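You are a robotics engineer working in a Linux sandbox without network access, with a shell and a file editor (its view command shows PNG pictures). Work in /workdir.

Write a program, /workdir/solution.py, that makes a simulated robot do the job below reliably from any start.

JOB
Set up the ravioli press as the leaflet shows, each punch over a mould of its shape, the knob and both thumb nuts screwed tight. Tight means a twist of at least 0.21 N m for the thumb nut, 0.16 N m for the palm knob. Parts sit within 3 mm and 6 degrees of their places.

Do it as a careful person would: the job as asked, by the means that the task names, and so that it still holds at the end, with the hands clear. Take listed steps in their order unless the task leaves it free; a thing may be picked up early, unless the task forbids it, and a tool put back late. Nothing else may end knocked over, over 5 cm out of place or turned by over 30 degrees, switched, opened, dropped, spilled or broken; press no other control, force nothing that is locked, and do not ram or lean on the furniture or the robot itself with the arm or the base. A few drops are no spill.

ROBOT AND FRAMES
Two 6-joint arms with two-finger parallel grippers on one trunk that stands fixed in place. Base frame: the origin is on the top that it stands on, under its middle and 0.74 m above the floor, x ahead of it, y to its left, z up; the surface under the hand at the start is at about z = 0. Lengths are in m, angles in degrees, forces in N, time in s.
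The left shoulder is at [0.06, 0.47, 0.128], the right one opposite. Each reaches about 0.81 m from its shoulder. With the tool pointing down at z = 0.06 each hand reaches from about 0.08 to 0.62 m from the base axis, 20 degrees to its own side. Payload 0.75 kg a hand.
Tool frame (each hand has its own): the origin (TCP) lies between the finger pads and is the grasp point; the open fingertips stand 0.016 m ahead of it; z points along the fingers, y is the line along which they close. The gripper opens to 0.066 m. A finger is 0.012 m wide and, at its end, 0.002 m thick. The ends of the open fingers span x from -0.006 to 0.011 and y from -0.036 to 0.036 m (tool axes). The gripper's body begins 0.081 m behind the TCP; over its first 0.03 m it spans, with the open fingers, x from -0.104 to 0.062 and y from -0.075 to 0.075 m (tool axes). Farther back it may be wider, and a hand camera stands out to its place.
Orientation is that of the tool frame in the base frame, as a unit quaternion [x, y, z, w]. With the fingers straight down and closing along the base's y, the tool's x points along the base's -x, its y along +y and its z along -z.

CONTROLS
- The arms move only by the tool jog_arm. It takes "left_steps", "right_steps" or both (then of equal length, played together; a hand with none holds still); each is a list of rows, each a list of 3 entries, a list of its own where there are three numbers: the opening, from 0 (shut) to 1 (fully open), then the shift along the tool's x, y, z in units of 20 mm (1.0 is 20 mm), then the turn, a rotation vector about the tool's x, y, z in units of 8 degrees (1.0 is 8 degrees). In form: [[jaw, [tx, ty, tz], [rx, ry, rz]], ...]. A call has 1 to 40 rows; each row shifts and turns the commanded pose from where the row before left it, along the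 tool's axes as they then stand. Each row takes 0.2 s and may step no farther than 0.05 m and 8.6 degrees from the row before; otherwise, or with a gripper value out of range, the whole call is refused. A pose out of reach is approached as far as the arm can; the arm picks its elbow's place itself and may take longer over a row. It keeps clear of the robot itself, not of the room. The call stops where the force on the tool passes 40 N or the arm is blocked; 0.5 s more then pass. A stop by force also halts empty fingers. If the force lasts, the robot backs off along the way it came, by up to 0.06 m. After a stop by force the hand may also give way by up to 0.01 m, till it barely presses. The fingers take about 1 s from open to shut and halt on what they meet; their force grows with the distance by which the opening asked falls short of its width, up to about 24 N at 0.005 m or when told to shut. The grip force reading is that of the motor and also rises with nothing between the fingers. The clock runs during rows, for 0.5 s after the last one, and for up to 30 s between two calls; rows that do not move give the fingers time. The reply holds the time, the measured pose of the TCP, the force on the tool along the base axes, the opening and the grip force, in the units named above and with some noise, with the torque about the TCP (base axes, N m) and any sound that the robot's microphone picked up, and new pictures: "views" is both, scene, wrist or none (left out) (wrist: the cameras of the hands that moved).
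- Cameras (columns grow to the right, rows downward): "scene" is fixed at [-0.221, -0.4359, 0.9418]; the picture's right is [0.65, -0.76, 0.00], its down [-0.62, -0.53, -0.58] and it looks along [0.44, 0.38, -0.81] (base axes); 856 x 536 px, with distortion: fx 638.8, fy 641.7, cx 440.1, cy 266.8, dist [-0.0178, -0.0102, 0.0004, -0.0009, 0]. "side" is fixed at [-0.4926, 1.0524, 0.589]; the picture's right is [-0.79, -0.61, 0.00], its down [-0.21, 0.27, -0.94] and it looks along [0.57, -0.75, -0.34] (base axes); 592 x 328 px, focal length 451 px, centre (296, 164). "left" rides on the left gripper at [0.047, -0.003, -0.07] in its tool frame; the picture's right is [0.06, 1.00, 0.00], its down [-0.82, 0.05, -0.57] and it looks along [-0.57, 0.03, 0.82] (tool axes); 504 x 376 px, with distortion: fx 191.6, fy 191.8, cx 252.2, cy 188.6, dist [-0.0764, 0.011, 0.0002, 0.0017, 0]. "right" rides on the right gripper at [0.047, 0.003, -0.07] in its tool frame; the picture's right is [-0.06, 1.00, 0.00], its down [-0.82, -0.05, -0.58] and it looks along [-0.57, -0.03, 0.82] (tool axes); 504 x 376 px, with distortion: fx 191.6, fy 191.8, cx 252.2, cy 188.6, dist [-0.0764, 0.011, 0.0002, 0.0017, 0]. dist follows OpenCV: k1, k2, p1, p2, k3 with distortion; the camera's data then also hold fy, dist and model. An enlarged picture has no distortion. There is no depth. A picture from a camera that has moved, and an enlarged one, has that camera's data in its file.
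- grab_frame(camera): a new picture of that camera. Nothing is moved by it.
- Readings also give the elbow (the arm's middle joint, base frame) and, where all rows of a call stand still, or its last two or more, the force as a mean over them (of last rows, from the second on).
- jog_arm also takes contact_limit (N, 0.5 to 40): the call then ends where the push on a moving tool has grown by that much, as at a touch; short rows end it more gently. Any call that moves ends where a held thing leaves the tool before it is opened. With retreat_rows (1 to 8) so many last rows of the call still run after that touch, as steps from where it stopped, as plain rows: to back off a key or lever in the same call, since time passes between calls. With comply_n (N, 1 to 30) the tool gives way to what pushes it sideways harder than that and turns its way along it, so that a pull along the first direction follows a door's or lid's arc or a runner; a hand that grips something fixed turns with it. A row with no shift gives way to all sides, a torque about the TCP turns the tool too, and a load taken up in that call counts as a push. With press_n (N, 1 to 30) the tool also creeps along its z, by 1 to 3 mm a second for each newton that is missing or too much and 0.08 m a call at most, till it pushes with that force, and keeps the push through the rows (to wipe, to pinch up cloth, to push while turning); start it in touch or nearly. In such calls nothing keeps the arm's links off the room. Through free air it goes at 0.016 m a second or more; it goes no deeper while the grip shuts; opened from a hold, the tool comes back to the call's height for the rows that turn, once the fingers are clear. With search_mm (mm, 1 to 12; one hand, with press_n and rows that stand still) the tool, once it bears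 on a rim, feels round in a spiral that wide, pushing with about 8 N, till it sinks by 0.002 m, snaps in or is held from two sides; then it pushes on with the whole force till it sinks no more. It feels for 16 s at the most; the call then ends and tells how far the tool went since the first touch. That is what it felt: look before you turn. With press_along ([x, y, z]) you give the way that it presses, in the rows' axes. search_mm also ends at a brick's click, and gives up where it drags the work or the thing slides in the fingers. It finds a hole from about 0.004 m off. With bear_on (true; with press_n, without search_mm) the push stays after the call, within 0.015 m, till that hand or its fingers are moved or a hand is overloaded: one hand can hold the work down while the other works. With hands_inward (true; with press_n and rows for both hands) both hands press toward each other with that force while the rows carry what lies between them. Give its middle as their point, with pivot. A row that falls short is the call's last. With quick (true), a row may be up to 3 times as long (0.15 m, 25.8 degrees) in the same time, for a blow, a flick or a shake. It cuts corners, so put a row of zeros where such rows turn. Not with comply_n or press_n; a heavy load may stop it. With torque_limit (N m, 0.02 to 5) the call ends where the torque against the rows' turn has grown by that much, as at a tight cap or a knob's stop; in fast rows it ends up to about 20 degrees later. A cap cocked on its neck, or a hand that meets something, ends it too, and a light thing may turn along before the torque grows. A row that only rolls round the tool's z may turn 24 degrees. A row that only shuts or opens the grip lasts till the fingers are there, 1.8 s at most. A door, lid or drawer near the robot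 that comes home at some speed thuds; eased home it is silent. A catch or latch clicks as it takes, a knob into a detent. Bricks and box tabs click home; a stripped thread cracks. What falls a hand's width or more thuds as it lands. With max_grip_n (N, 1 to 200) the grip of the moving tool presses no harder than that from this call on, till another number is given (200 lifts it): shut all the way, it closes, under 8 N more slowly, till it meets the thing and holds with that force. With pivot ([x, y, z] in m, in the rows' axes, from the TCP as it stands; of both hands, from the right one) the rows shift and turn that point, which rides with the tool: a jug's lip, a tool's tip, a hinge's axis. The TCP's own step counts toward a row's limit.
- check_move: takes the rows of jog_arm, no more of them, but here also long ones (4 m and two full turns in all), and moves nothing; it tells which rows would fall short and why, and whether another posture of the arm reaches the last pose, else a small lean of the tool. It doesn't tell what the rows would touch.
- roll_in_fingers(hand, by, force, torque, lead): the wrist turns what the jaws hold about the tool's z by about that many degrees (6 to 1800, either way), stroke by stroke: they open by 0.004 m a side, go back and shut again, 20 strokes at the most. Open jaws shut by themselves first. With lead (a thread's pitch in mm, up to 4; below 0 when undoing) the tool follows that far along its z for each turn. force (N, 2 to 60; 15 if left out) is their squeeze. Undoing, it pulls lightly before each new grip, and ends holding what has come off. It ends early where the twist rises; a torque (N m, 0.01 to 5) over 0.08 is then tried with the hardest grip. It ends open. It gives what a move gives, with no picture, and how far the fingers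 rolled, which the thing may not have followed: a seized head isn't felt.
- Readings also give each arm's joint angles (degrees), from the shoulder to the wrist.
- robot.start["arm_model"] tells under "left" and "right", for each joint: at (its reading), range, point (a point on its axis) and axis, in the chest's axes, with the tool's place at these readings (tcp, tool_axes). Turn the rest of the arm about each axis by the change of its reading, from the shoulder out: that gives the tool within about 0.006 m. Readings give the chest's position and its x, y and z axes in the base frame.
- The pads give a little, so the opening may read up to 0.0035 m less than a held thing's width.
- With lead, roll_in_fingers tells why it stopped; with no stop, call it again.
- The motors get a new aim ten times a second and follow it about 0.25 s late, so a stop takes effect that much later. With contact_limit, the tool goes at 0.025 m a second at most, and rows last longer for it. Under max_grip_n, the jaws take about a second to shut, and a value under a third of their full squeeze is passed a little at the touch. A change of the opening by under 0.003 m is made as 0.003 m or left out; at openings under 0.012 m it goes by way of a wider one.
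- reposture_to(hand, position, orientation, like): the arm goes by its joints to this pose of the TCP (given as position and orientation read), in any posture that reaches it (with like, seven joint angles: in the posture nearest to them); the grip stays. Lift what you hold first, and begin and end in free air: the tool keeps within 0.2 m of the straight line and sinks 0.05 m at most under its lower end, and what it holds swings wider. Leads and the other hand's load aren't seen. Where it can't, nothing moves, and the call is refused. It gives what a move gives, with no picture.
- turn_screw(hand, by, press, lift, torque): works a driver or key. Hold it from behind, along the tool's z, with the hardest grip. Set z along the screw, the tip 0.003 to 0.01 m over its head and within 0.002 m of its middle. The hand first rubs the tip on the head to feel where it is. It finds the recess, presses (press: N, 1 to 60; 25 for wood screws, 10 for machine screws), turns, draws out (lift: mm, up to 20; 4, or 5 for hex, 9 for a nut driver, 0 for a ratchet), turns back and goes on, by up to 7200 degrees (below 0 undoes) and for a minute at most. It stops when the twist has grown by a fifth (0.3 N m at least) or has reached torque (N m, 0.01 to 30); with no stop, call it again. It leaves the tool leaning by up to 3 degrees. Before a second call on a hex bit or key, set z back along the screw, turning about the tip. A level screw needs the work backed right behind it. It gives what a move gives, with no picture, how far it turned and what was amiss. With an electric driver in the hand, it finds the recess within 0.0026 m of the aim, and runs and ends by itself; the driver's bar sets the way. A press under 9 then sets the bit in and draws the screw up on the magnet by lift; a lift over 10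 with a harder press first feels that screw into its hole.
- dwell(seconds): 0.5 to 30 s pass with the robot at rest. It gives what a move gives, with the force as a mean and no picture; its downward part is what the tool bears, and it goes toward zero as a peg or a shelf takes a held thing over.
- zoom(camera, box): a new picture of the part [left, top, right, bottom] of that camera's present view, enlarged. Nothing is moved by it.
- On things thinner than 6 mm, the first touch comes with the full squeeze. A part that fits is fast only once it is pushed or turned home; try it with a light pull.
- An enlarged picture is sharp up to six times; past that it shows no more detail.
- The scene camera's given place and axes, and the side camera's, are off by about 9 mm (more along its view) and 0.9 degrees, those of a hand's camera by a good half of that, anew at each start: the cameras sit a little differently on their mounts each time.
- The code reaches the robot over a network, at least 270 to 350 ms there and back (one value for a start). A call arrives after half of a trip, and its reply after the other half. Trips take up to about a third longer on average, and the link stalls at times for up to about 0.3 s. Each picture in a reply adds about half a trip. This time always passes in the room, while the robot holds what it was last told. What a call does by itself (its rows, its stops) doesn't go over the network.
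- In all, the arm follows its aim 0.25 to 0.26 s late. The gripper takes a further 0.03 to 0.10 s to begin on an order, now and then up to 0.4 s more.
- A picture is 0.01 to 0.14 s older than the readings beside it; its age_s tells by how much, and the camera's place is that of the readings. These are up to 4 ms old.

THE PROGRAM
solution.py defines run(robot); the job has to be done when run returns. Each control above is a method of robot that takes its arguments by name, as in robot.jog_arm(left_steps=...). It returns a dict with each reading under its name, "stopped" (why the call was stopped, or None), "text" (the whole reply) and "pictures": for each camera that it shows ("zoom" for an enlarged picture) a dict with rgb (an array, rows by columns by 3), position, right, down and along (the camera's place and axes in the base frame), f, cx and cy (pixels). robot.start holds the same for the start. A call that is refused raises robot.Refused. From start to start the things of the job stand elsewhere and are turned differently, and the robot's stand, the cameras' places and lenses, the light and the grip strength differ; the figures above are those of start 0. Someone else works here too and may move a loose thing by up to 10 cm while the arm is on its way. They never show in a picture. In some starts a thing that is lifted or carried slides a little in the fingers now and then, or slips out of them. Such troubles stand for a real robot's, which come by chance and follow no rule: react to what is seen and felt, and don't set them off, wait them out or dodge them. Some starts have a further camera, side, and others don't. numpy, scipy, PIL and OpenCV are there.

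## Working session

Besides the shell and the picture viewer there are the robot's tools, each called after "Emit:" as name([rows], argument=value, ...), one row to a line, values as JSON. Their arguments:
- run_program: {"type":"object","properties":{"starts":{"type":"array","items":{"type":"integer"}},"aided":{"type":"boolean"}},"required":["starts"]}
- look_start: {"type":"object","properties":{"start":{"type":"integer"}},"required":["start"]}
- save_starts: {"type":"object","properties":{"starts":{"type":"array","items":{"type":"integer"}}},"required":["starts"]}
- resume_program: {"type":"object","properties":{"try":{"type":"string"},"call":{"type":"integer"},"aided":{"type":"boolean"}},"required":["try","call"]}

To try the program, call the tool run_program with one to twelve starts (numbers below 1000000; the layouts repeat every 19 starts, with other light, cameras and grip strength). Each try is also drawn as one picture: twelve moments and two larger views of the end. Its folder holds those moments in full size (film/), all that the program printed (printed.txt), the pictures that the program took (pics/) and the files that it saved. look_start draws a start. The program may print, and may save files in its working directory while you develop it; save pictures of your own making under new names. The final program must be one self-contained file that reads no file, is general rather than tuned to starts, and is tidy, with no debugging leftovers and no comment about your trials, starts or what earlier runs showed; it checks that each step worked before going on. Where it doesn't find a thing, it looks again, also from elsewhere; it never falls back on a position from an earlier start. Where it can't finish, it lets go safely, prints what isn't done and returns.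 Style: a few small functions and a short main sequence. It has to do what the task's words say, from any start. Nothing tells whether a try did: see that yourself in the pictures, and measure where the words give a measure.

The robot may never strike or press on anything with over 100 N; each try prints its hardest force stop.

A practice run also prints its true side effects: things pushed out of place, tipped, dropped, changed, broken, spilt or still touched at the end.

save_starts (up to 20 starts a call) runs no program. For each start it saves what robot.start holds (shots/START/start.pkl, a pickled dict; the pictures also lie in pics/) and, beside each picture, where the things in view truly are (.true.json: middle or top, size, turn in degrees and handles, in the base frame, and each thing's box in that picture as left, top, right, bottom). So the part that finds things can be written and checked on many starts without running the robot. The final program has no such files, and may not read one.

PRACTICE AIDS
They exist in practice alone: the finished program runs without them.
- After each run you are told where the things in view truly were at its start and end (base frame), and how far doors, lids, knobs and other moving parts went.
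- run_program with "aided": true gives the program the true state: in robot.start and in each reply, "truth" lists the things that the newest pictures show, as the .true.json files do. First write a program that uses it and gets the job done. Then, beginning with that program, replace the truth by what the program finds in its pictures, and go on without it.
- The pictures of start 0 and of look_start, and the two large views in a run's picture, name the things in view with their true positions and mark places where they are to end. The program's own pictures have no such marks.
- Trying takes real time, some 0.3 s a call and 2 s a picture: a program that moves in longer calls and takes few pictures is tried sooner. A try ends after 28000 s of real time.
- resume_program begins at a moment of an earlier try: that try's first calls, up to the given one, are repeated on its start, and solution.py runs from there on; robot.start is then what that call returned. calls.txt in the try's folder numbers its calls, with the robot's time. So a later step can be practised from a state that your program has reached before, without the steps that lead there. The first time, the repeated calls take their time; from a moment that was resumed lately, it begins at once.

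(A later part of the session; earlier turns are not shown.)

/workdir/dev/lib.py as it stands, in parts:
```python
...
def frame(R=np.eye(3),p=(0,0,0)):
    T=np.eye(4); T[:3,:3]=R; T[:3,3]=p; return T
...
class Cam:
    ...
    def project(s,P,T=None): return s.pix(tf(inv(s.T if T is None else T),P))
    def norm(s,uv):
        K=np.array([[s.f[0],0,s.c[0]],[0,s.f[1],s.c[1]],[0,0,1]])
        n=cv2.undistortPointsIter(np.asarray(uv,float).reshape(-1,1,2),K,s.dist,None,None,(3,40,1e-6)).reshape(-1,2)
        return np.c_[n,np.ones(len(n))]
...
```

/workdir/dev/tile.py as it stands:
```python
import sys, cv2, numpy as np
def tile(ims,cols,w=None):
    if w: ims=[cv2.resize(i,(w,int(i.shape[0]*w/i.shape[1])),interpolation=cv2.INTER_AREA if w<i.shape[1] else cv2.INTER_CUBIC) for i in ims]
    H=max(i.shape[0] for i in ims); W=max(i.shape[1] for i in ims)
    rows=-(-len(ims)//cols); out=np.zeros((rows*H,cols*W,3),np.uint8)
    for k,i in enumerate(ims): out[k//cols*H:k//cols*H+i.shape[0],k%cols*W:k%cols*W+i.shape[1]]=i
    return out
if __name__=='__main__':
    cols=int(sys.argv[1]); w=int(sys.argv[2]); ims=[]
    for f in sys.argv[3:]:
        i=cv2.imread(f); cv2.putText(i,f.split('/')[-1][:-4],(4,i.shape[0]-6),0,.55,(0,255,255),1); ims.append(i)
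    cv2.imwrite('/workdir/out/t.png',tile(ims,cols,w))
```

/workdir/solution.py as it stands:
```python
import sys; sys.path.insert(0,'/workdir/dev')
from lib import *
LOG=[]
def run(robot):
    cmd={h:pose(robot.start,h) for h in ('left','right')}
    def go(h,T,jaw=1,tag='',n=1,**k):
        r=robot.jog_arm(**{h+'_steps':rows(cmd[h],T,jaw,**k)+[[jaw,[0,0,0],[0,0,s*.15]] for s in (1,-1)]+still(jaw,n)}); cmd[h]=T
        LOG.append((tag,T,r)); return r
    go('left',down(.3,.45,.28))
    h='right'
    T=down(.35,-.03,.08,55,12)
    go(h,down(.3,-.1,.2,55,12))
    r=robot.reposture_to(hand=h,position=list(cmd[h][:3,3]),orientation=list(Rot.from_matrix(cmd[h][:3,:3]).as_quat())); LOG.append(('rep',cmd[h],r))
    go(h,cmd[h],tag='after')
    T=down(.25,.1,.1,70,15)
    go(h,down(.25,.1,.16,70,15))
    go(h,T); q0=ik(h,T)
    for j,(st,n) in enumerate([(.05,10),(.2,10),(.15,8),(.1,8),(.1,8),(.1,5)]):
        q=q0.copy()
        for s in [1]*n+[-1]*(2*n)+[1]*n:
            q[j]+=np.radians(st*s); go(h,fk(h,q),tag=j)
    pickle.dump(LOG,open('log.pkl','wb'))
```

View /workdir/out/t.png

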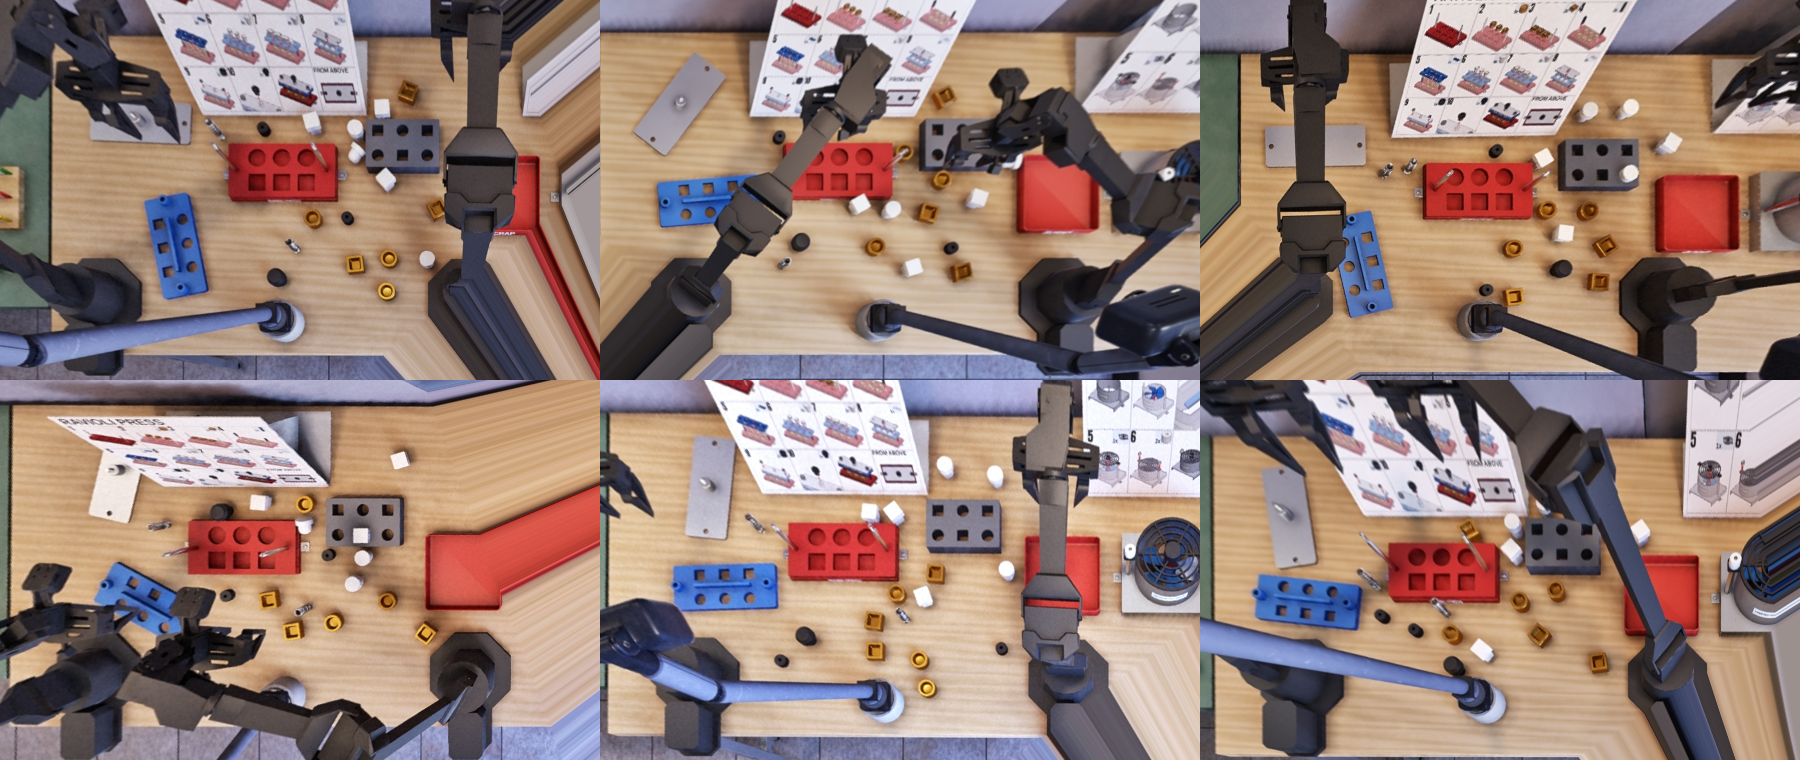

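```bash
cd /workdir
ls runs/006_start12/pics/*.png | tr '\n' ' '; python - <<'E'
import pickle
d=pickle.load(open('/workdir/shots/0/start.pkl','rb')); print(d['arm_model']['right'])
E
python dev/tile.py 5 400 $(ls runs/006_start12/pics/*zoom.png | head -20)
```

```text
runs/006_start12/pics/000_left.png runs/006_start12/pics/000_right.png runs/006_start12/pics/000_scene.png runs/006_start12/pics/000_side.png runs/006_start12/pics/003_zoom.png runs/006_start12/pics/004_zoom.png runs/006_start12/pics/005_zoom.png runs/006_start12/pics/006_zoom.png runs/006_start12/pics/007_zoom.png runs/006_start12/pics/008_zoom.png runs/006_start12/pics/009_zoom.png runs/006_start12/pics/010_zoom.png runs/006_start12/pics/011_zoom.png runs/006_start12/pics/012_zoom.png runs/006_start12/pics/013_zoom.png runs/006_start12/pics/015_zoom.png runs/006_start12/pics/016_zoom.png runs/006_start12/pics/017_zoom.png runs/006_start12/pics/018_zoom.png runs/006_start12/pics/019_zoom.png runs/006_start12/pics/020_zoom.png runs/006_start12/pics/021_zoom.png runs/006_start12/pics/022_zoom.png runs/006_start12/pics/023_zoom.png runs/006_start12/pics/024_zoom.png runs/006_start12/pics/026_right.png runs/006_start12/pics/027_zoom.png runs/006_start12/pics/028_zoom.png runs/006_start12/pics/029_zoom.png runs/006_start12/pics/031_right.png runs/006_start12/pics/032_zoom.png runs/006_start12/pics/033_right.png runs/006_start12/pics/033_scene.png runs/006_start12/pics/034_zoom.png runs/006_start12/pics/035_right.png runs/006_start12/pics/035_scene.png runs/006_start12/pics/036_zoom.png runs/006_start12/pics/037_zoom.png runs/006_start12/pics/038_right.png runs/006_start12/pics/038_scene.png runs/006_start12/pics/039_zoom.png {'at': [-0.12, -3.2, 0.0, 84.06, 0.09, 99.88, -0.24], 'range': [[-175.0, 175.0], [-104.0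, 70.0], [0.0, 0.0], [2.0, 178.0], [-175.0, 175.0], [-105.0, 126.0], [-175.0, 175.0]], 'point': [[0.06, -0.47, -0.048], [0.06, -0.47, 0.0], [0.06, -0.47, 0.0], [0.1027, -0.4701, 0.3029], [0.3001, -0.4705, 0.3347], [0.3989, -0.4707, 0.3506], [0.3975, -0.4705, 0.2458]], 'axis': [[0.0, 0.0, 1.0], [0.0021, 1.0, 0.0], [0.0, 0.0, 0.0], [0.0021, 1.0, 0.0], [0.9873, -0.0021, 0.1589], [0.0018, 1.0, 0.0015], [-0.0128, 0.0015, -0.9999]], 'slides': [False, False, False, False, False, False, False], 'tcp': [0.3964, -0.4704, 0.1508], 'tool_axes': [[-0.9999, -0.0015, 0.012], [-0.0015, 1.0, 0.0016], [-0.012, 0.0015, -0.9999]]}
```

View /workdir/out/t.png

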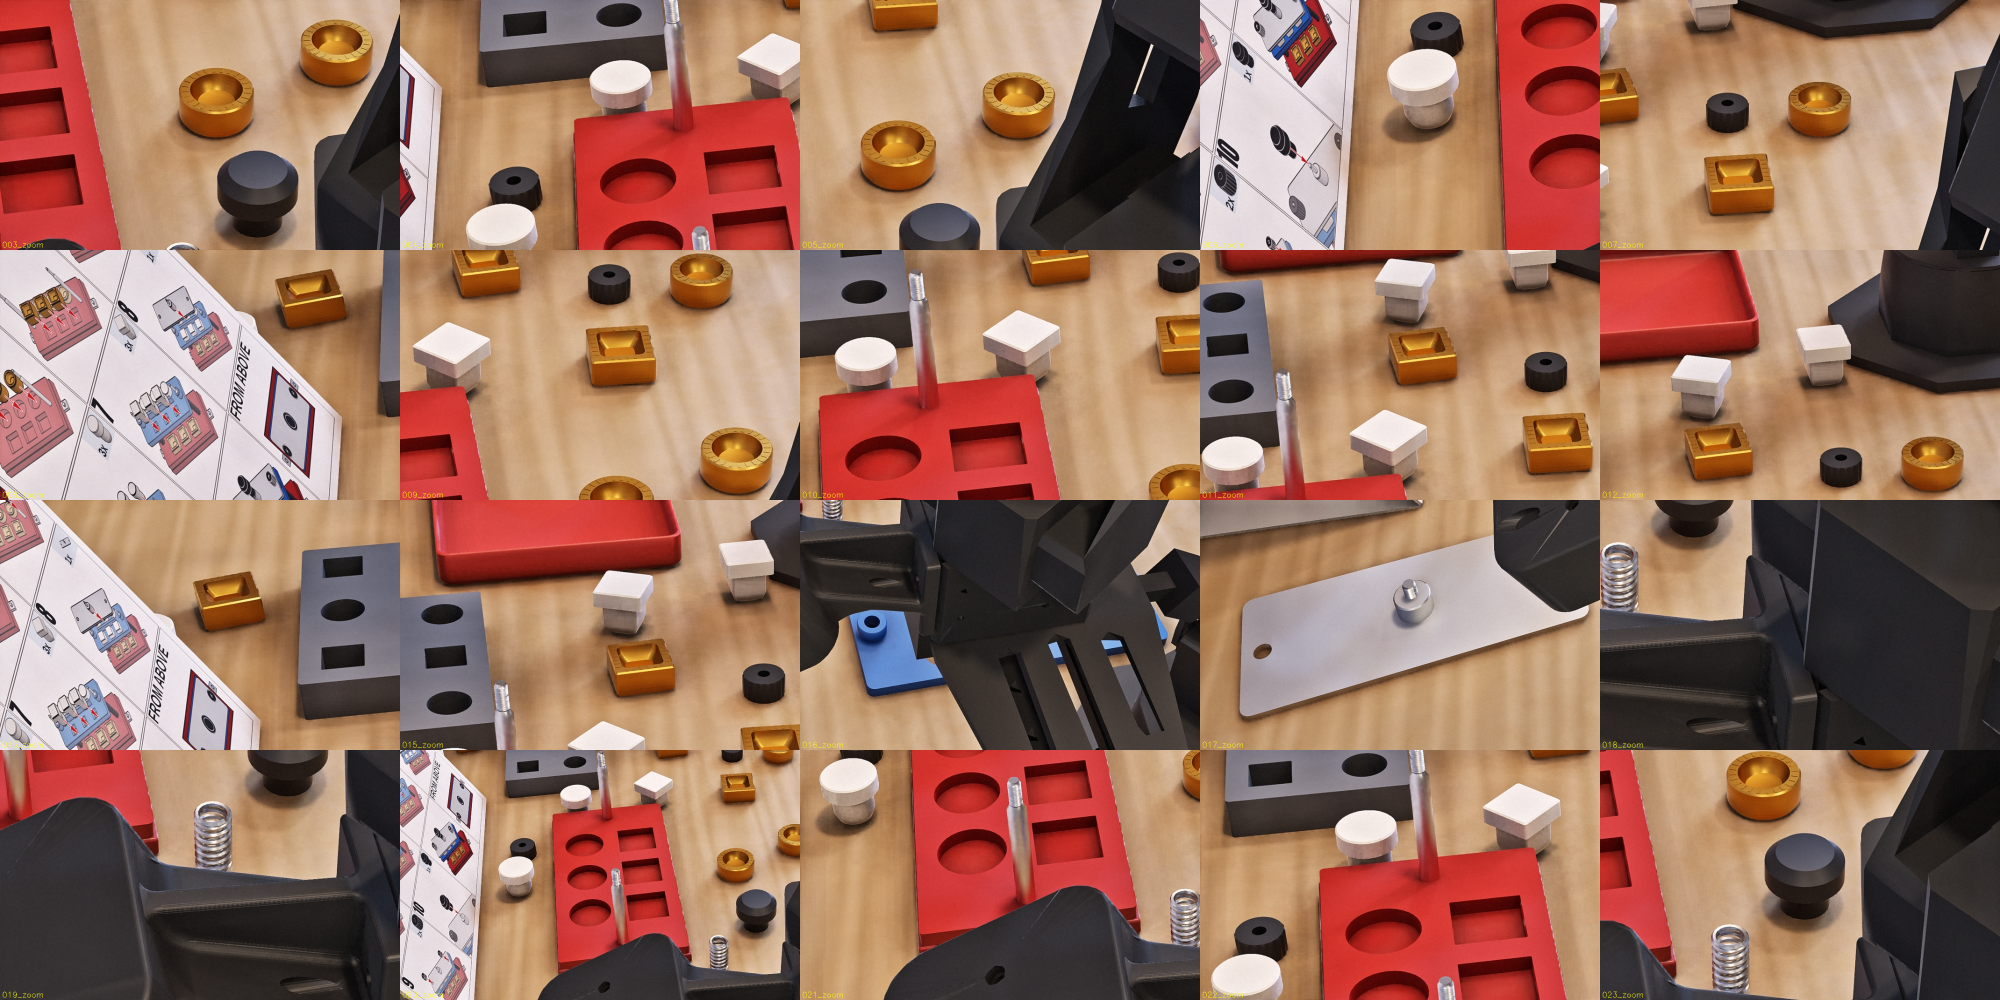

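```bash
cd /workdir && python dev/tile.py 3 504 runs/005_start0/pics/{004,009,014,033,040,045}_right.png; python - <<'E'
import pickle
L=pickle.load(open('/workdir/runs/005_start0/log.pkl','rb'))
r=L[2][2]; print({k:v for k,v in r.items() if k not in('pictures','text')})
for l in L[:6]:
  for k,p in l[2]['pictures'].items(): print(k,{a:(b if a!='rgb' else b.shape) for a,b in p.items()})
E
```

```text
{'stopped': None, 'clock': 10.4, 'left_position': [0.3024, 0.4528, 0.2754], 'left_orientation': [0.0, 1.0, -0.006, -0.008], 'left_ft_force': [8.4, -1.2, 6.3], 'left_mean force': [8.26, -1.54, 6.24], 'left_wrist_torque': [0.09, 0.27, 0.02], 'left_gripper_width': 0.0659, 'left_gripper_force': 0.1, 'left_joint angles': [3.4, -20.7, 0.0, 102.0, 0.8, 99.6, 3.5], 'left_elbow': [0.0101, 0.473, 0.4301], 'right_position': [0.3317, -0.0505, 0.1684], 'right_orientation': [0.001, 0.996, -0.007, 0.091], 'right_ft_force': [-7.5, -13.3, -4.9], 'right_mean force': [-6.84, -13.21, -5.37], 'right_wrist_torque': [0.29, -0.08, 0.05], 'right_gripper_width': 0.0659, 'right_gripper_force': 0.1, 'right_joint angles': [60.8, 25.6, 0.0, 65.9, -9.5, 84.2, 61.5], 'right_elbow': [0.149, -0.31, 0.3731], "right joints allow a turn about the tool's z of": [110.0, -230.0], 'chest position': [0.0002, 0.0, 0.1279], 'chest axes': [[1.0, 0.0, 0.0], [0.0, 1.0, 0.0], [0.0, 0.0, 1.0]]}
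left {'position': array([0.257 , 0.4512, 0.3454]), 'right': array([-0.0591,  0.9981, -0.0127]), 'down': array([0.8258, 0.0561, 0.5612]), 'along': array([ 0.561 ,  0.0227, -0.8275]), 'f': 191.6, 'cx': 252.2, 'cy': 188.6, 'fy': 191.8, 'dist': array([-0.0764,  0.011 ,  0.0002,  0.0017,  0.    ]), 'model': 'radial', 'age_s': 0.029, 'rgb': (376, 504, 3)}
right {'position': array([ 0.2703, -0.0464,  0.2281]), 'right': array([ 0.0629,  0.998 , -0.0042]), 'down': array([ 0.7   , -0.0411,  0.713 ]), 'along': array([ 0.7114, -0.0478, -0.7012]), 'f': 191.6, 'cx': 252.2, 'cy': 188.6, 'fy': 191.8, 'dist': array([-0.0764,  0.011 ,  0.0002,  0.0017,  0.    ]), 'model': 'radial', 'age_s': 0.047, 'rgb': (376, 504, 3)}
zoom {'position': array([ 0.2703, -0.0464,  0.2281]), 'right': array([ 0.0629,  0.998 , -0.0042]), 'down': array([ 0.7   , -0.0411,  0.713 ]), 'along': array([ 0.7114, -0.0478, -0.7012]), 'f': 308.6, 'cx': 254.4, 'cy': 341.3, 'age_s': 0.042, 'rgb': (376, 504, 3)}
right {'position': array([ 0.3133, -0.0806,  0.2092]), 'right': array([-0.6631,  0.7485, -0.0079]), 'down': array([0.527 , 0.4743, 0.7051]), 'along': array([ 0.5315,  0.4635, -0.7091]), 'f': 191.6, 'cx': 252.2, 'cy': 188.6, 'fy': 191.8, 'dist': array([-0.0764,  0.011 ,  0.0002,  0.0017,  0.    ]), 'model': 'radial', 'age_s': 0.04, 'rgb': (376, 504, 3)}
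zoom {'position': array([ 0.3133, -0.0806,  0.2092]), 'right': array([-0.6631,  0.7485, -0.0079]), 'down': array([0.527 , 0.4743, 0.7051]), 'along': array([ 0.5315,  0.4635, -0.7091]), 'f': 308.6, 'cx': 254.4, 'cy': 341.3, 'age_s': 0.035, 'rgb': (376, 504, 3)}
```

View /workdir/out/t.png

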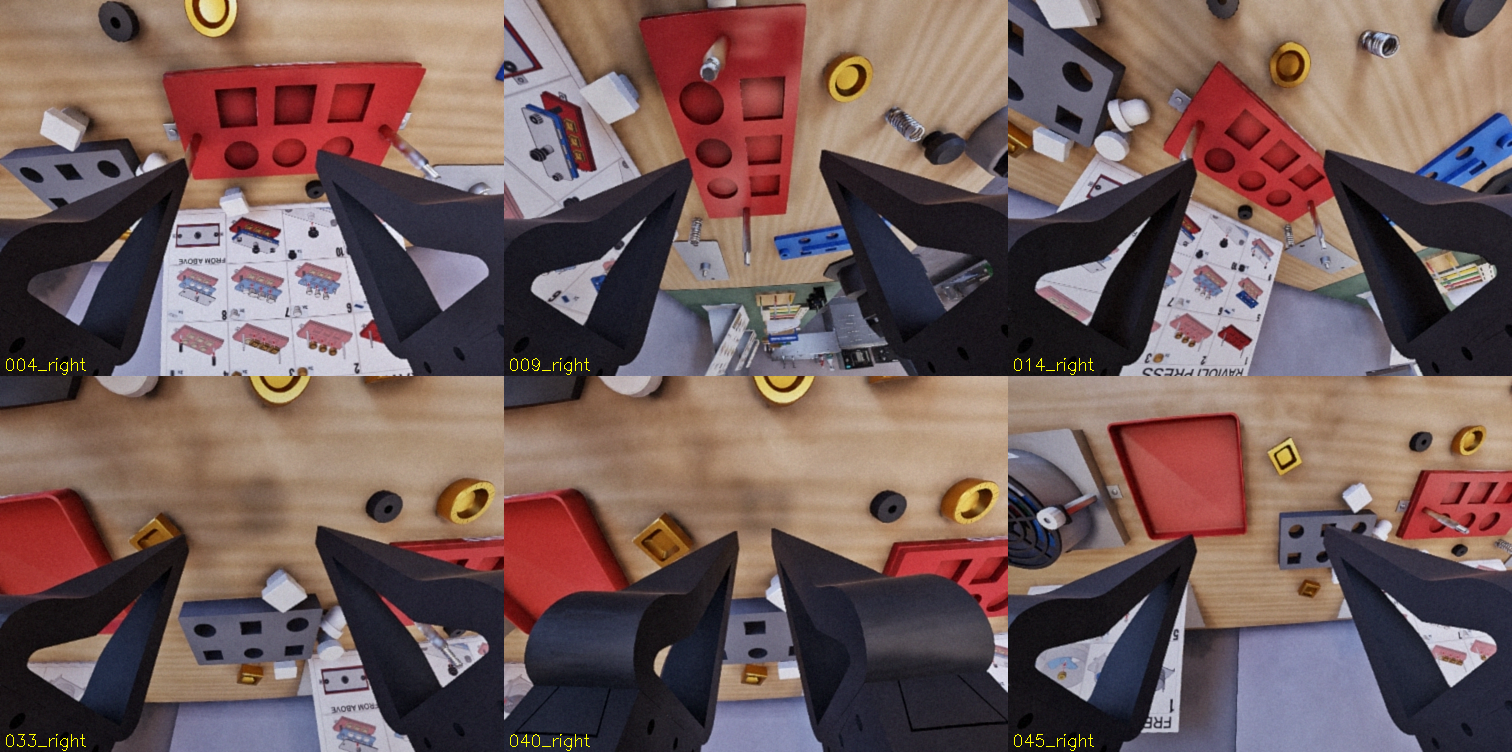

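```bash
cd /workdir/dev && cat > geo7.py <<'E'
from vis import *
from tile import tile
obs,M0=pickle.load(open('../out/fing.pkl','rb'))
ims=[]
for k in (0,3,4,5,8,10):
    i,z,w,c=obs[k]; c.T=M0[i]; im=np.clip((c.rgb[:,:,::-1]/255.)**.6*280,0,255).astype(np.uint8).copy()
    for s in(1,-1):
        P=np.array([(x,s*(w*500+y),zz) for zz,xs,ys in((16,(-1.2,8.5),(0,1.5)),(0,(-7,12),(0,7)),(-42,(-25,25),(1,22))) for x in xs for y in ys])/1000
        uv=c.project(P)
        for j in range(3): cv2.polylines(im,[uv[4*j:4*j+4][[0,1,3,2]].astype(np.int32)],True,(0,255,255))
        for j in range(4): cv2.polylines(im,[uv[j::4].astype(np.int32)],False,(0,255,0))
    ims.append(im); print(w)
cv2.imwrite('../out/t.png',tile(ims,3))
E
python geo7.py
```

```text
0.0659
0.017
0.0
0.0659
0.017
0.0661
```

View /workdir/out/t.png

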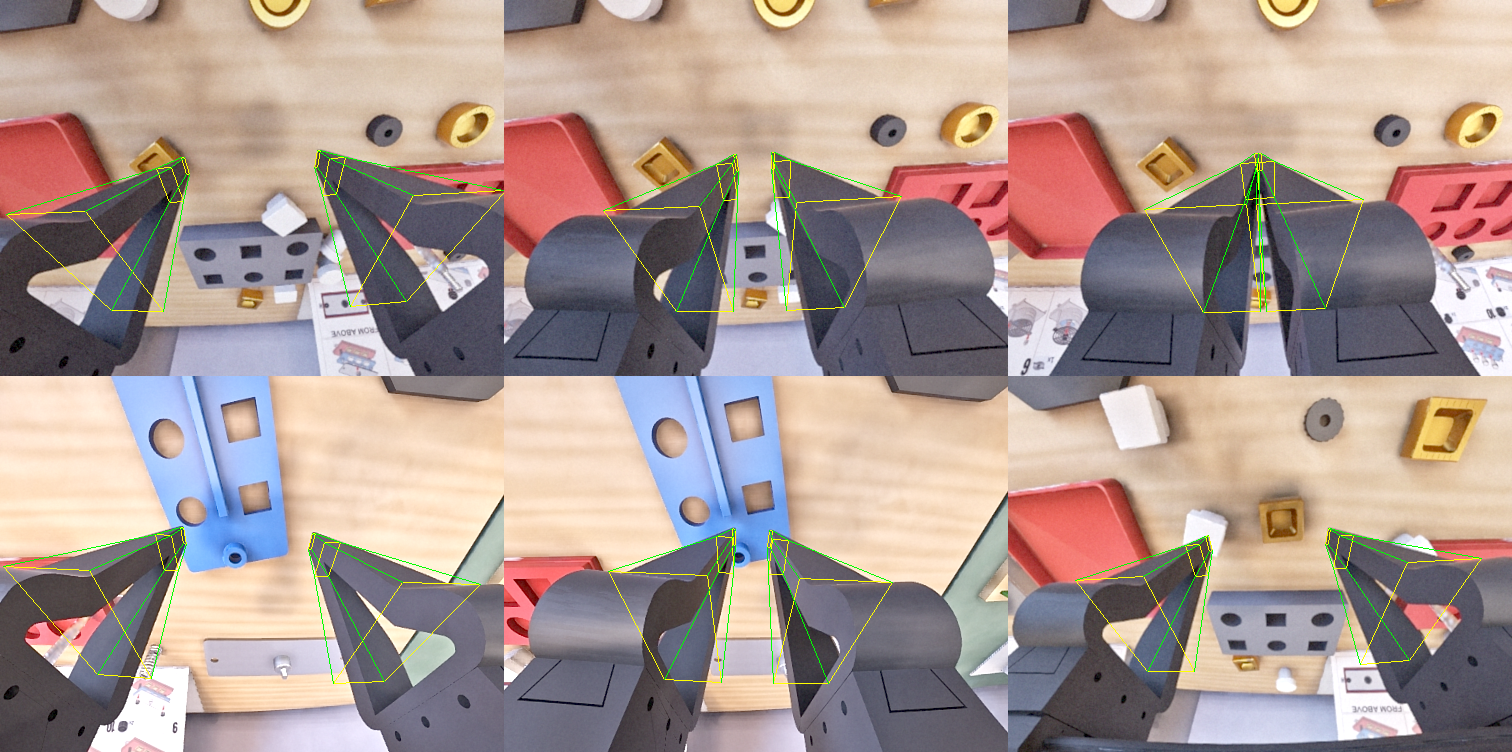

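```bash
cd /workdir/dev && cat > geo8.py <<'E'
from vis import *
from tile import tile
import itertools
L=pickle.load(open('../runs/006_start12/log.pkl','rb'))
for i,l in enumerate(L):
    if i>20: print(i,type(l),[type(a) if not isinstance(a,dict) else (list(a.get('pictures',{})),a.get('left_position')) for a in (l if isinstance(l,tuple) else [l])])
E
python geo8.py; cd ..; python dev/tile.py 4 504 runs/006_start12/pics/{032,034,036,039}_zoom.png
```

```text
21 <class 'tuple'> [<class 'str'>, <class 'str'>, <class 'tuple'>, ([], None)]
22 <class 'tuple'> [<class 'str'>, <class 'str'>, <class 'tuple'>, ([], None)]
23 <class 'tuple'> [<class 'str'>, <class 'str'>, <class 'tuple'>, ([], None)]
24 <class 'tuple'> [<class 'str'>, <class 'str'>, <class 'numpy.ndarray'>, ([], None)]
25 <class 'tuple'> [<class 'str'>, <class 'str'>, <class 'tuple'>, ([], None), (['scene', 'right'], [0.2951, 0.6241, 0.3458])]
26 <class 'tuple'> [<class 'str'>, <class 'str'>, <class 'tuple'>, ([], None), (['scene', 'right'], [0.2951, 0.6241, 0.3458])]
27 <class 'tuple'> [<class 'str'>, <class 'str'>, <class 'tuple'>, ([], None), (['scene', 'right'], [0.2951, 0.6241, 0.3458])]
28 <class 'tuple'> [<class 'str'>, <class 'str'>, <class 'tuple'>, ([], None), (['scene', 'right'], [0.2951, 0.6241, 0.3458])]
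```

View /workdir/out/t.png

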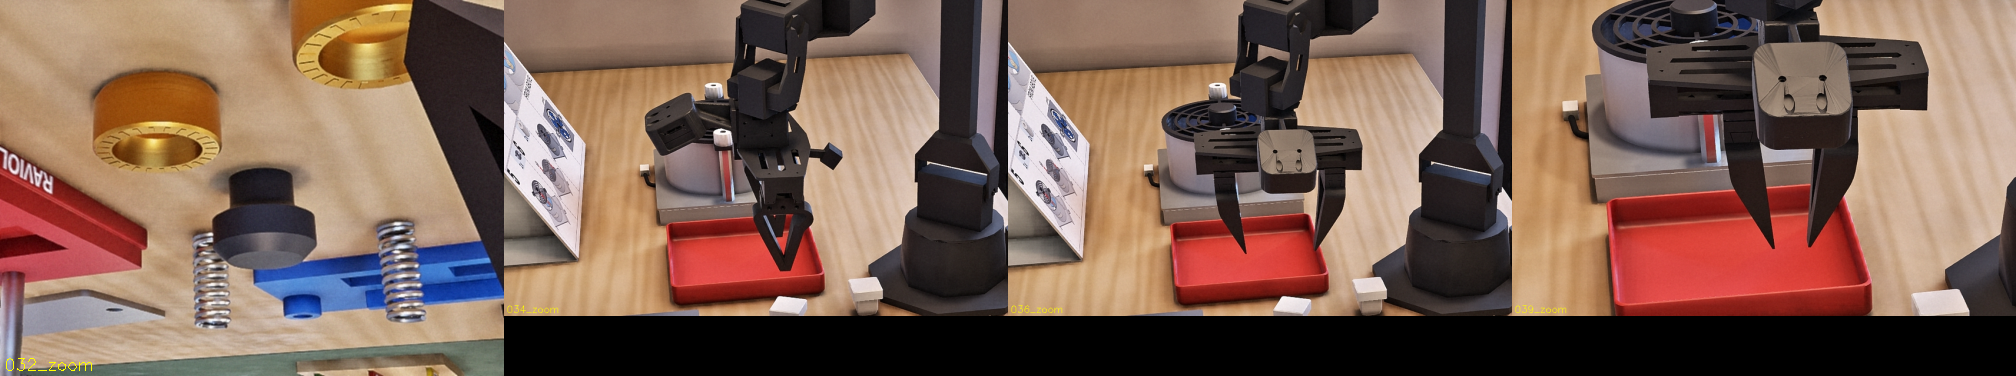

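```bash
cd /workdir && python - <<'E'
import pickle,glob
for f in sorted(glob.glob('shots/*/start.pkl')):
    d=pickle.load(open(f,'rb')); print(f.split('/')[1],d['left_position'],d['right_position'],d['chest position'],d['arm_model']['left']['point'][1])
E
mkdir -p src && cat > src/p1_geometry.py <<'E'
"""Sets up the ravioli press, guided by the two hand cameras.

Lengths are in mm and angles in degrees. A pose is a 4 x 4 matrix in the base frame.
"""
from collections import namedtuple
from dataclasses import dataclass
from itertools import product

import cv2
import numpy as np
from numpy.linalg import inv, norm
from scipy.optimize import least_squares
from scipy.spatial.transform import Rotation
import sys; sys.path.insert(0, '/workdir/dev'); import dbg  #D


class Setback(Exception):
    """A step did not work out."""


# ---------------------------------------------------------------- geometry

def motion(twist):
    """The pose for a rotation vector and a shift, given as six numbers."""
    pose = np.eye(4)
    pose[:3, :3] = cv2.Rodrigues(np.radians(np.array(twist[:3], float)))[0]
    pose[:3, 3] = twist[3:]
    return pose


def twist_of(pose):
    return np.r_[Rotation.from_matrix(pose[:3, :3]).as_rotvec(degrees=True), pose[:3, 3]]


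def at(x=0, y=0, z=0):
    return motion((0, 0, 0, x, y, z))


def turn(x=0, y=0, z=0):
    return motion((x, y, z, 0, 0, 0))


def apply(pose, points):
    return np.asarray(points) @ pose[:3, :3].T + pose[:3, 3]


def tilt_of(pose):
    return np.degrees(np.arccos(np.clip(pose[2, 2], -1, 1)))


class Block:
    """An upright prism with rounded corners, drawn in by `taper` at its foot and its top.

    A block of no height stands for the rim of a hole.
    """

    def __init__(self, half, corner, z0, z1, middle=(0, 0), taper=(0, 0)):
        self.core, self.corner = np.subtract(half, corner) * np.ones(2), corner
        self.z, self.middle, self.taper = (z0, z1), middle, taper
        self.round = not self.core.any()
        points, normals = [], []
        for angle in range(0, 360, 9 if self.round else 45):
            normal = turn(z=angle)[:2, 0].round(9)
            along = normal[::-1] * (-1, 1) * self.core * (angle % 90 == 0)
            count = 1 if not along.any() else 10 if norm(along) < 35 else 30
            for share in np.linspace(-1, 1, count + 2)[1:-1]:
                points.append(middle + np.sign(normal) * self.core + normal * corner + share * along)
                normals.append(normal)
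        normals = np.array(normals)
        self.foot, self.top = (np.c_[points - normals * inset, np.full(len(points), z)]
                               for inset, z in zip(taper, self.z))
        self.tangents = np.c_[-normals[:, 1], normals[:, 0], np.zeros(len(points))]

    def distance(self, points):
        """Roughly how far the points lie outside the block (negative inside)."""
        beyond, z = np.abs(points[..., :2] - self.middle) - self.core, points[..., 2]
        aside = (norm(np.maximum(beyond, 0), axis=-1) + np.minimum(beyond.max(-1), 0)
                 - self.corner + np.interp(z, self.z, self.taper))
        return np.maximum(aside, np.maximum(self.z[0] - z, z - self.z[1]))

    def edges(self, eye):
        """Points on the rims and outlines that face the eye, and the edges' directions there."""
        up = self.top - self.foot
        facing = (np.cross(self.tangents, up) * (eye - self.foot)).sum(1)
        outline = np.zeros(len(up), bool)
        for beside in np.roll(facing, 1), np.roll(facing, -1):
            bend = abs(facing) < abs(beside) if self.round else self.tangents[:, :2].all(1)
            outline |= (facing * beside < 0) & bend
        sides = [(self.foot + share * up)[outline] for share in (.2, .4, .6, .8)]
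        return (np.vstack([self.top, self.foot[facing > 0], *sides]),
                np.vstack([self.tangents, self.tangents[facing > 0], *[up[outline]] * 4]))

    def hides(self, points, eye):
        rays = eye - points
        share = (np.linspace(self.z[0] + .4, self.z[1] - .4, 12) - points[:, 2:]) / rays[:, 2:]
        inside = self.distance(points[:, None] + share[..., None] * rays[:, None]) < -.3
        return (inside & (share > 0) & (share < 1)).any(1)


def disc(radius, z0, z1, **more):
    return Block(radius, radius, z0, z1, **more)
E
cat > dev/dbg.py <<'E'
import pickle, cv2, numpy as np, os, time
np.set_printoptions(suppress=True,linewidth=200,precision=2)
N=[0]; T0=time.time(); CALLS=[0]; ON=[True]; LAST={}
def fmt(a):
    if isinstance(a,(float,np.floating)): return '%.2f'%a
    return str(a)
def log(*a):
    if ON[0]: open('log.txt','a').write('[%d %ds] '%(CALLS[0],time.time()-T0)+' '.join(fmt(x) for x in a)+'\n')
def keep(view):
    N[0]+=1; view.n=N[0]
    if ON[0]:
        os.makedirs('v',exist_ok=True); pickle.dump(view.args,open('v/%03d.pkl'%N[0],'wb'))
def draw(view,things,tag='',save=True):
    im=view.rgb[:,:,::-1].astype(np.uint8).copy()
    cs,_=cv2.findContours((view.blind>0).astype(np.uint8),cv2.RETR_LIST,cv2.CHAIN_APPROX_SIMPLE); cv2.drawContours(im,cs,-1,(255,0,255),1)
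    for t in things:
        P,_=t.edges(view.eye)
        U=view.project(P)
        for p in U:
            if abs(p).max()<5000: cv2.circle(im,tuple(((p-.5)*16).astype(int).tolist()),9,(0,255,0),-1,cv2.LINE_AA,4)
        p=np.clip(U.mean(0),10,(420,360)).astype(int); cv2.putText(im,''.join(w[:2] for w in t.kind.name.split())+' %.2f'%t.score,tuple(p.tolist()),0,.45,(255,255,0),1)
    if save and ON[0]:
        os.makedirs('d',exist_ok=True); cv2.imwrite('d/%03d_%s.jpg'%(view.n,tag),im)
    return im
class Spy:
    def __init__(s,r): s.r=r; s.start=r.start; s.Refused=r.Refused
    def __getattr__(s,k):
        f=getattr(s.r,k)
        def g(**a):
            CALLS[0]+=1; r=f(**a); LAST.update(r)
            if r.get('stopped') or 'reach' in r['text'] or k=='roll_in_fingers': log('!!',k,r.get('stopped'),'|',r['text'].split('clock')[0][:400].replace('\n',' '))
            return r
        return g
E
cat > dev/build.py <<'E'
import glob,sys,re
src='\n\n'.join(open(f).read() for f in sorted(glob.glob('/workdir/src/p*.py')))
open('/workdir/dev/full.py','w').write(src)
if len(sys.argv)>1 and sys.argv[1]=='final':
    src=''.join(l for l in src.splitlines(True) if not l.rstrip().endswith('#D'))
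elif len(sys.argv)>1: src+='\n\n'+open(sys.argv[1]).read()
open('/workdir/solution.py','w').write(src); compile(src,'s','exec'); print(len(src.splitlines()),'lines')
E
```

```text
0 [0.2748, 0.0937, 0.2847] [0.3962, -0.4702, 0.2786] [0.0002, 0.0, 0.1279] [0.06, 0.47, 0.0]
1 [0.3415, 0.2421, 0.2635] [0.2853, -0.055, 0.2623] [-0.0, -0.0001, 0.128] [0.06, 0.47, 0.0]
10 [0.3641, 0.293, 0.2643] [0.3409, -0.0959, 0.2624] [0.0001, 0.0001, 0.1279] [0.06, 0.47, 0.0]
11 [0.3198, 0.1535, 0.2629] [0.3418, -0.0944, 0.2614] [-0.0001, 0.0001, 0.1279] [0.06, 0.47, 0.0]
12 [0.2881, 0.0347, 0.2616] [0.3963, -0.4693, 0.2565] [0.0001, 0.0, 0.1281] [0.06, 0.47, 0.0]
13 [0.3476, 0.0706, 0.2619] [0.2866, -0.2094, 0.3193] [-0.0001, -0.0, 0.128] [0.06, 0.47, 0.0]
14 [0.396, 0.4693, 0.2583] [0.3253, -0.2635, 0.2637] [-0.0, -0.0, 0.128] [0.06, 0.47, 0.0]
15 [0.286, 0.0521, 0.2628] [0.295, -0.1968, 0.2644] [-0.0001, -0.0001, 0.1279] [0.06, 0.47, 0.0]
16 [0.2887, 0.029, 0.2618] [0.3111, -0.2797, 0.2639] [-0.0, -0.0001, 0.1279] [0.06, 0.47, 0.0]
17 [0.2857, 0.0519, 0.2623] [0.2756, -0.2234, 0.315] [0.0001, -0.0002, 0.128] [0.06, 0.47, 0.0]
18 [0.2873, 0.0457, 0.2623] [0.3742, -0.2979, 0.2642] [0.0001, 0.0, 0.1281] [0.06, 0.47, 0.0]
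19 [0.3393, 0.1027, 0.2624] [0.3958, -0.4703, 0.2564] [-0.0002, -0.0001, 0.128] [0.06, 0.47, 0.0]
2 [0.285, 0.057, 0.2621] [0.3051, -0.1804, 0.2643] [-0.0001, 0.0, 0.1281] [0.06, 0.47, 0.0]
20 [0.3058, 0.1793, 0.2931] [0.2851, -0.0533, 0.2623] [0.0001, -0.0, 0.1281] [0.06, 0.47, 0.0]
23 [0.3188, 0.1562, 0.2627] [0.3296, -0.1306, 0.2628] [0.0003, 0.0, 0.1281] [0.06, 0.47, 0.0]
3 [0.3961, 0.4705, 0.2595] [0.3999, -0.3825, 0.2637] [0.0001, 0.0002, 0.1282] [0.06, 0.47, 0.0]
36 [0.2871, 0.0445, 0.2624] [0.2905, -0.3017, 0.3451] [-0.0001, 0.0, 0.1281] [0.06, 0.47, 0.0]
38 [0.2849, 0.0558, 0.262] [0.3957, -0.4704, 0.2561] [-0.0, 0.0001, 0.128] [0.06, 0.47, 0.0]
39 [0.2967, 0.1937, 0.2635] [0.2808, -0.0757, 0.3009] [-0.0, -0.0001, 0.1282] [0.06, 0.47, 0.0]
4 [0.3071, 0.1776, 0.2633] [0.2706, -0.1053, 0.3052] [-0.0002, 0.0, 0.1281] [0.06, 0.47, 0.0]
42 [0.3213, 0.1504, 0.2628] [0.3407, -0.0979, 0.2624] [0.0, -0.0, 0.1279] [0.06, 0.47, 0.0]
5 [0.2849, 0.3673, 0.3055] [0.2998, -0.4701, 0.3257] [-0.0001, 0.0001, 0.1281] [0.06, 0.47, 0.0]
55 [0.3961, 0.4696, 0.2601] [0.3367, -0.3175, 0.2647] [-0.0001, 0.0001, 0.128] [0.06, 0.47, 0.0]
6 [0.3075, 0.1769, 0.2637] [0.3414, -0.0962, 0.2617] [-0.0002, -0.0, 0.128] [0.06, 0.47, 0.0]
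7 [0.3392, 0.104, 0.2626] [0.3957, -0.4703, 0.2606] [-0.0, -0.0001, 0.1281] [0.06, 0.47, 0.0]
8 [0.288, 0.0389, 0.2625] [0.2819, -0.2151, 0.3026] [0.0001, -0.0001, 0.1278] [0.06, 0.47, 0.0]
9 [0.2803, 0.0776, 0.2972] [0.3178, -0.1567, 0.2631] [0.0001, -0.0001, 0.128] [0.06, 0.47, 0.0]
```

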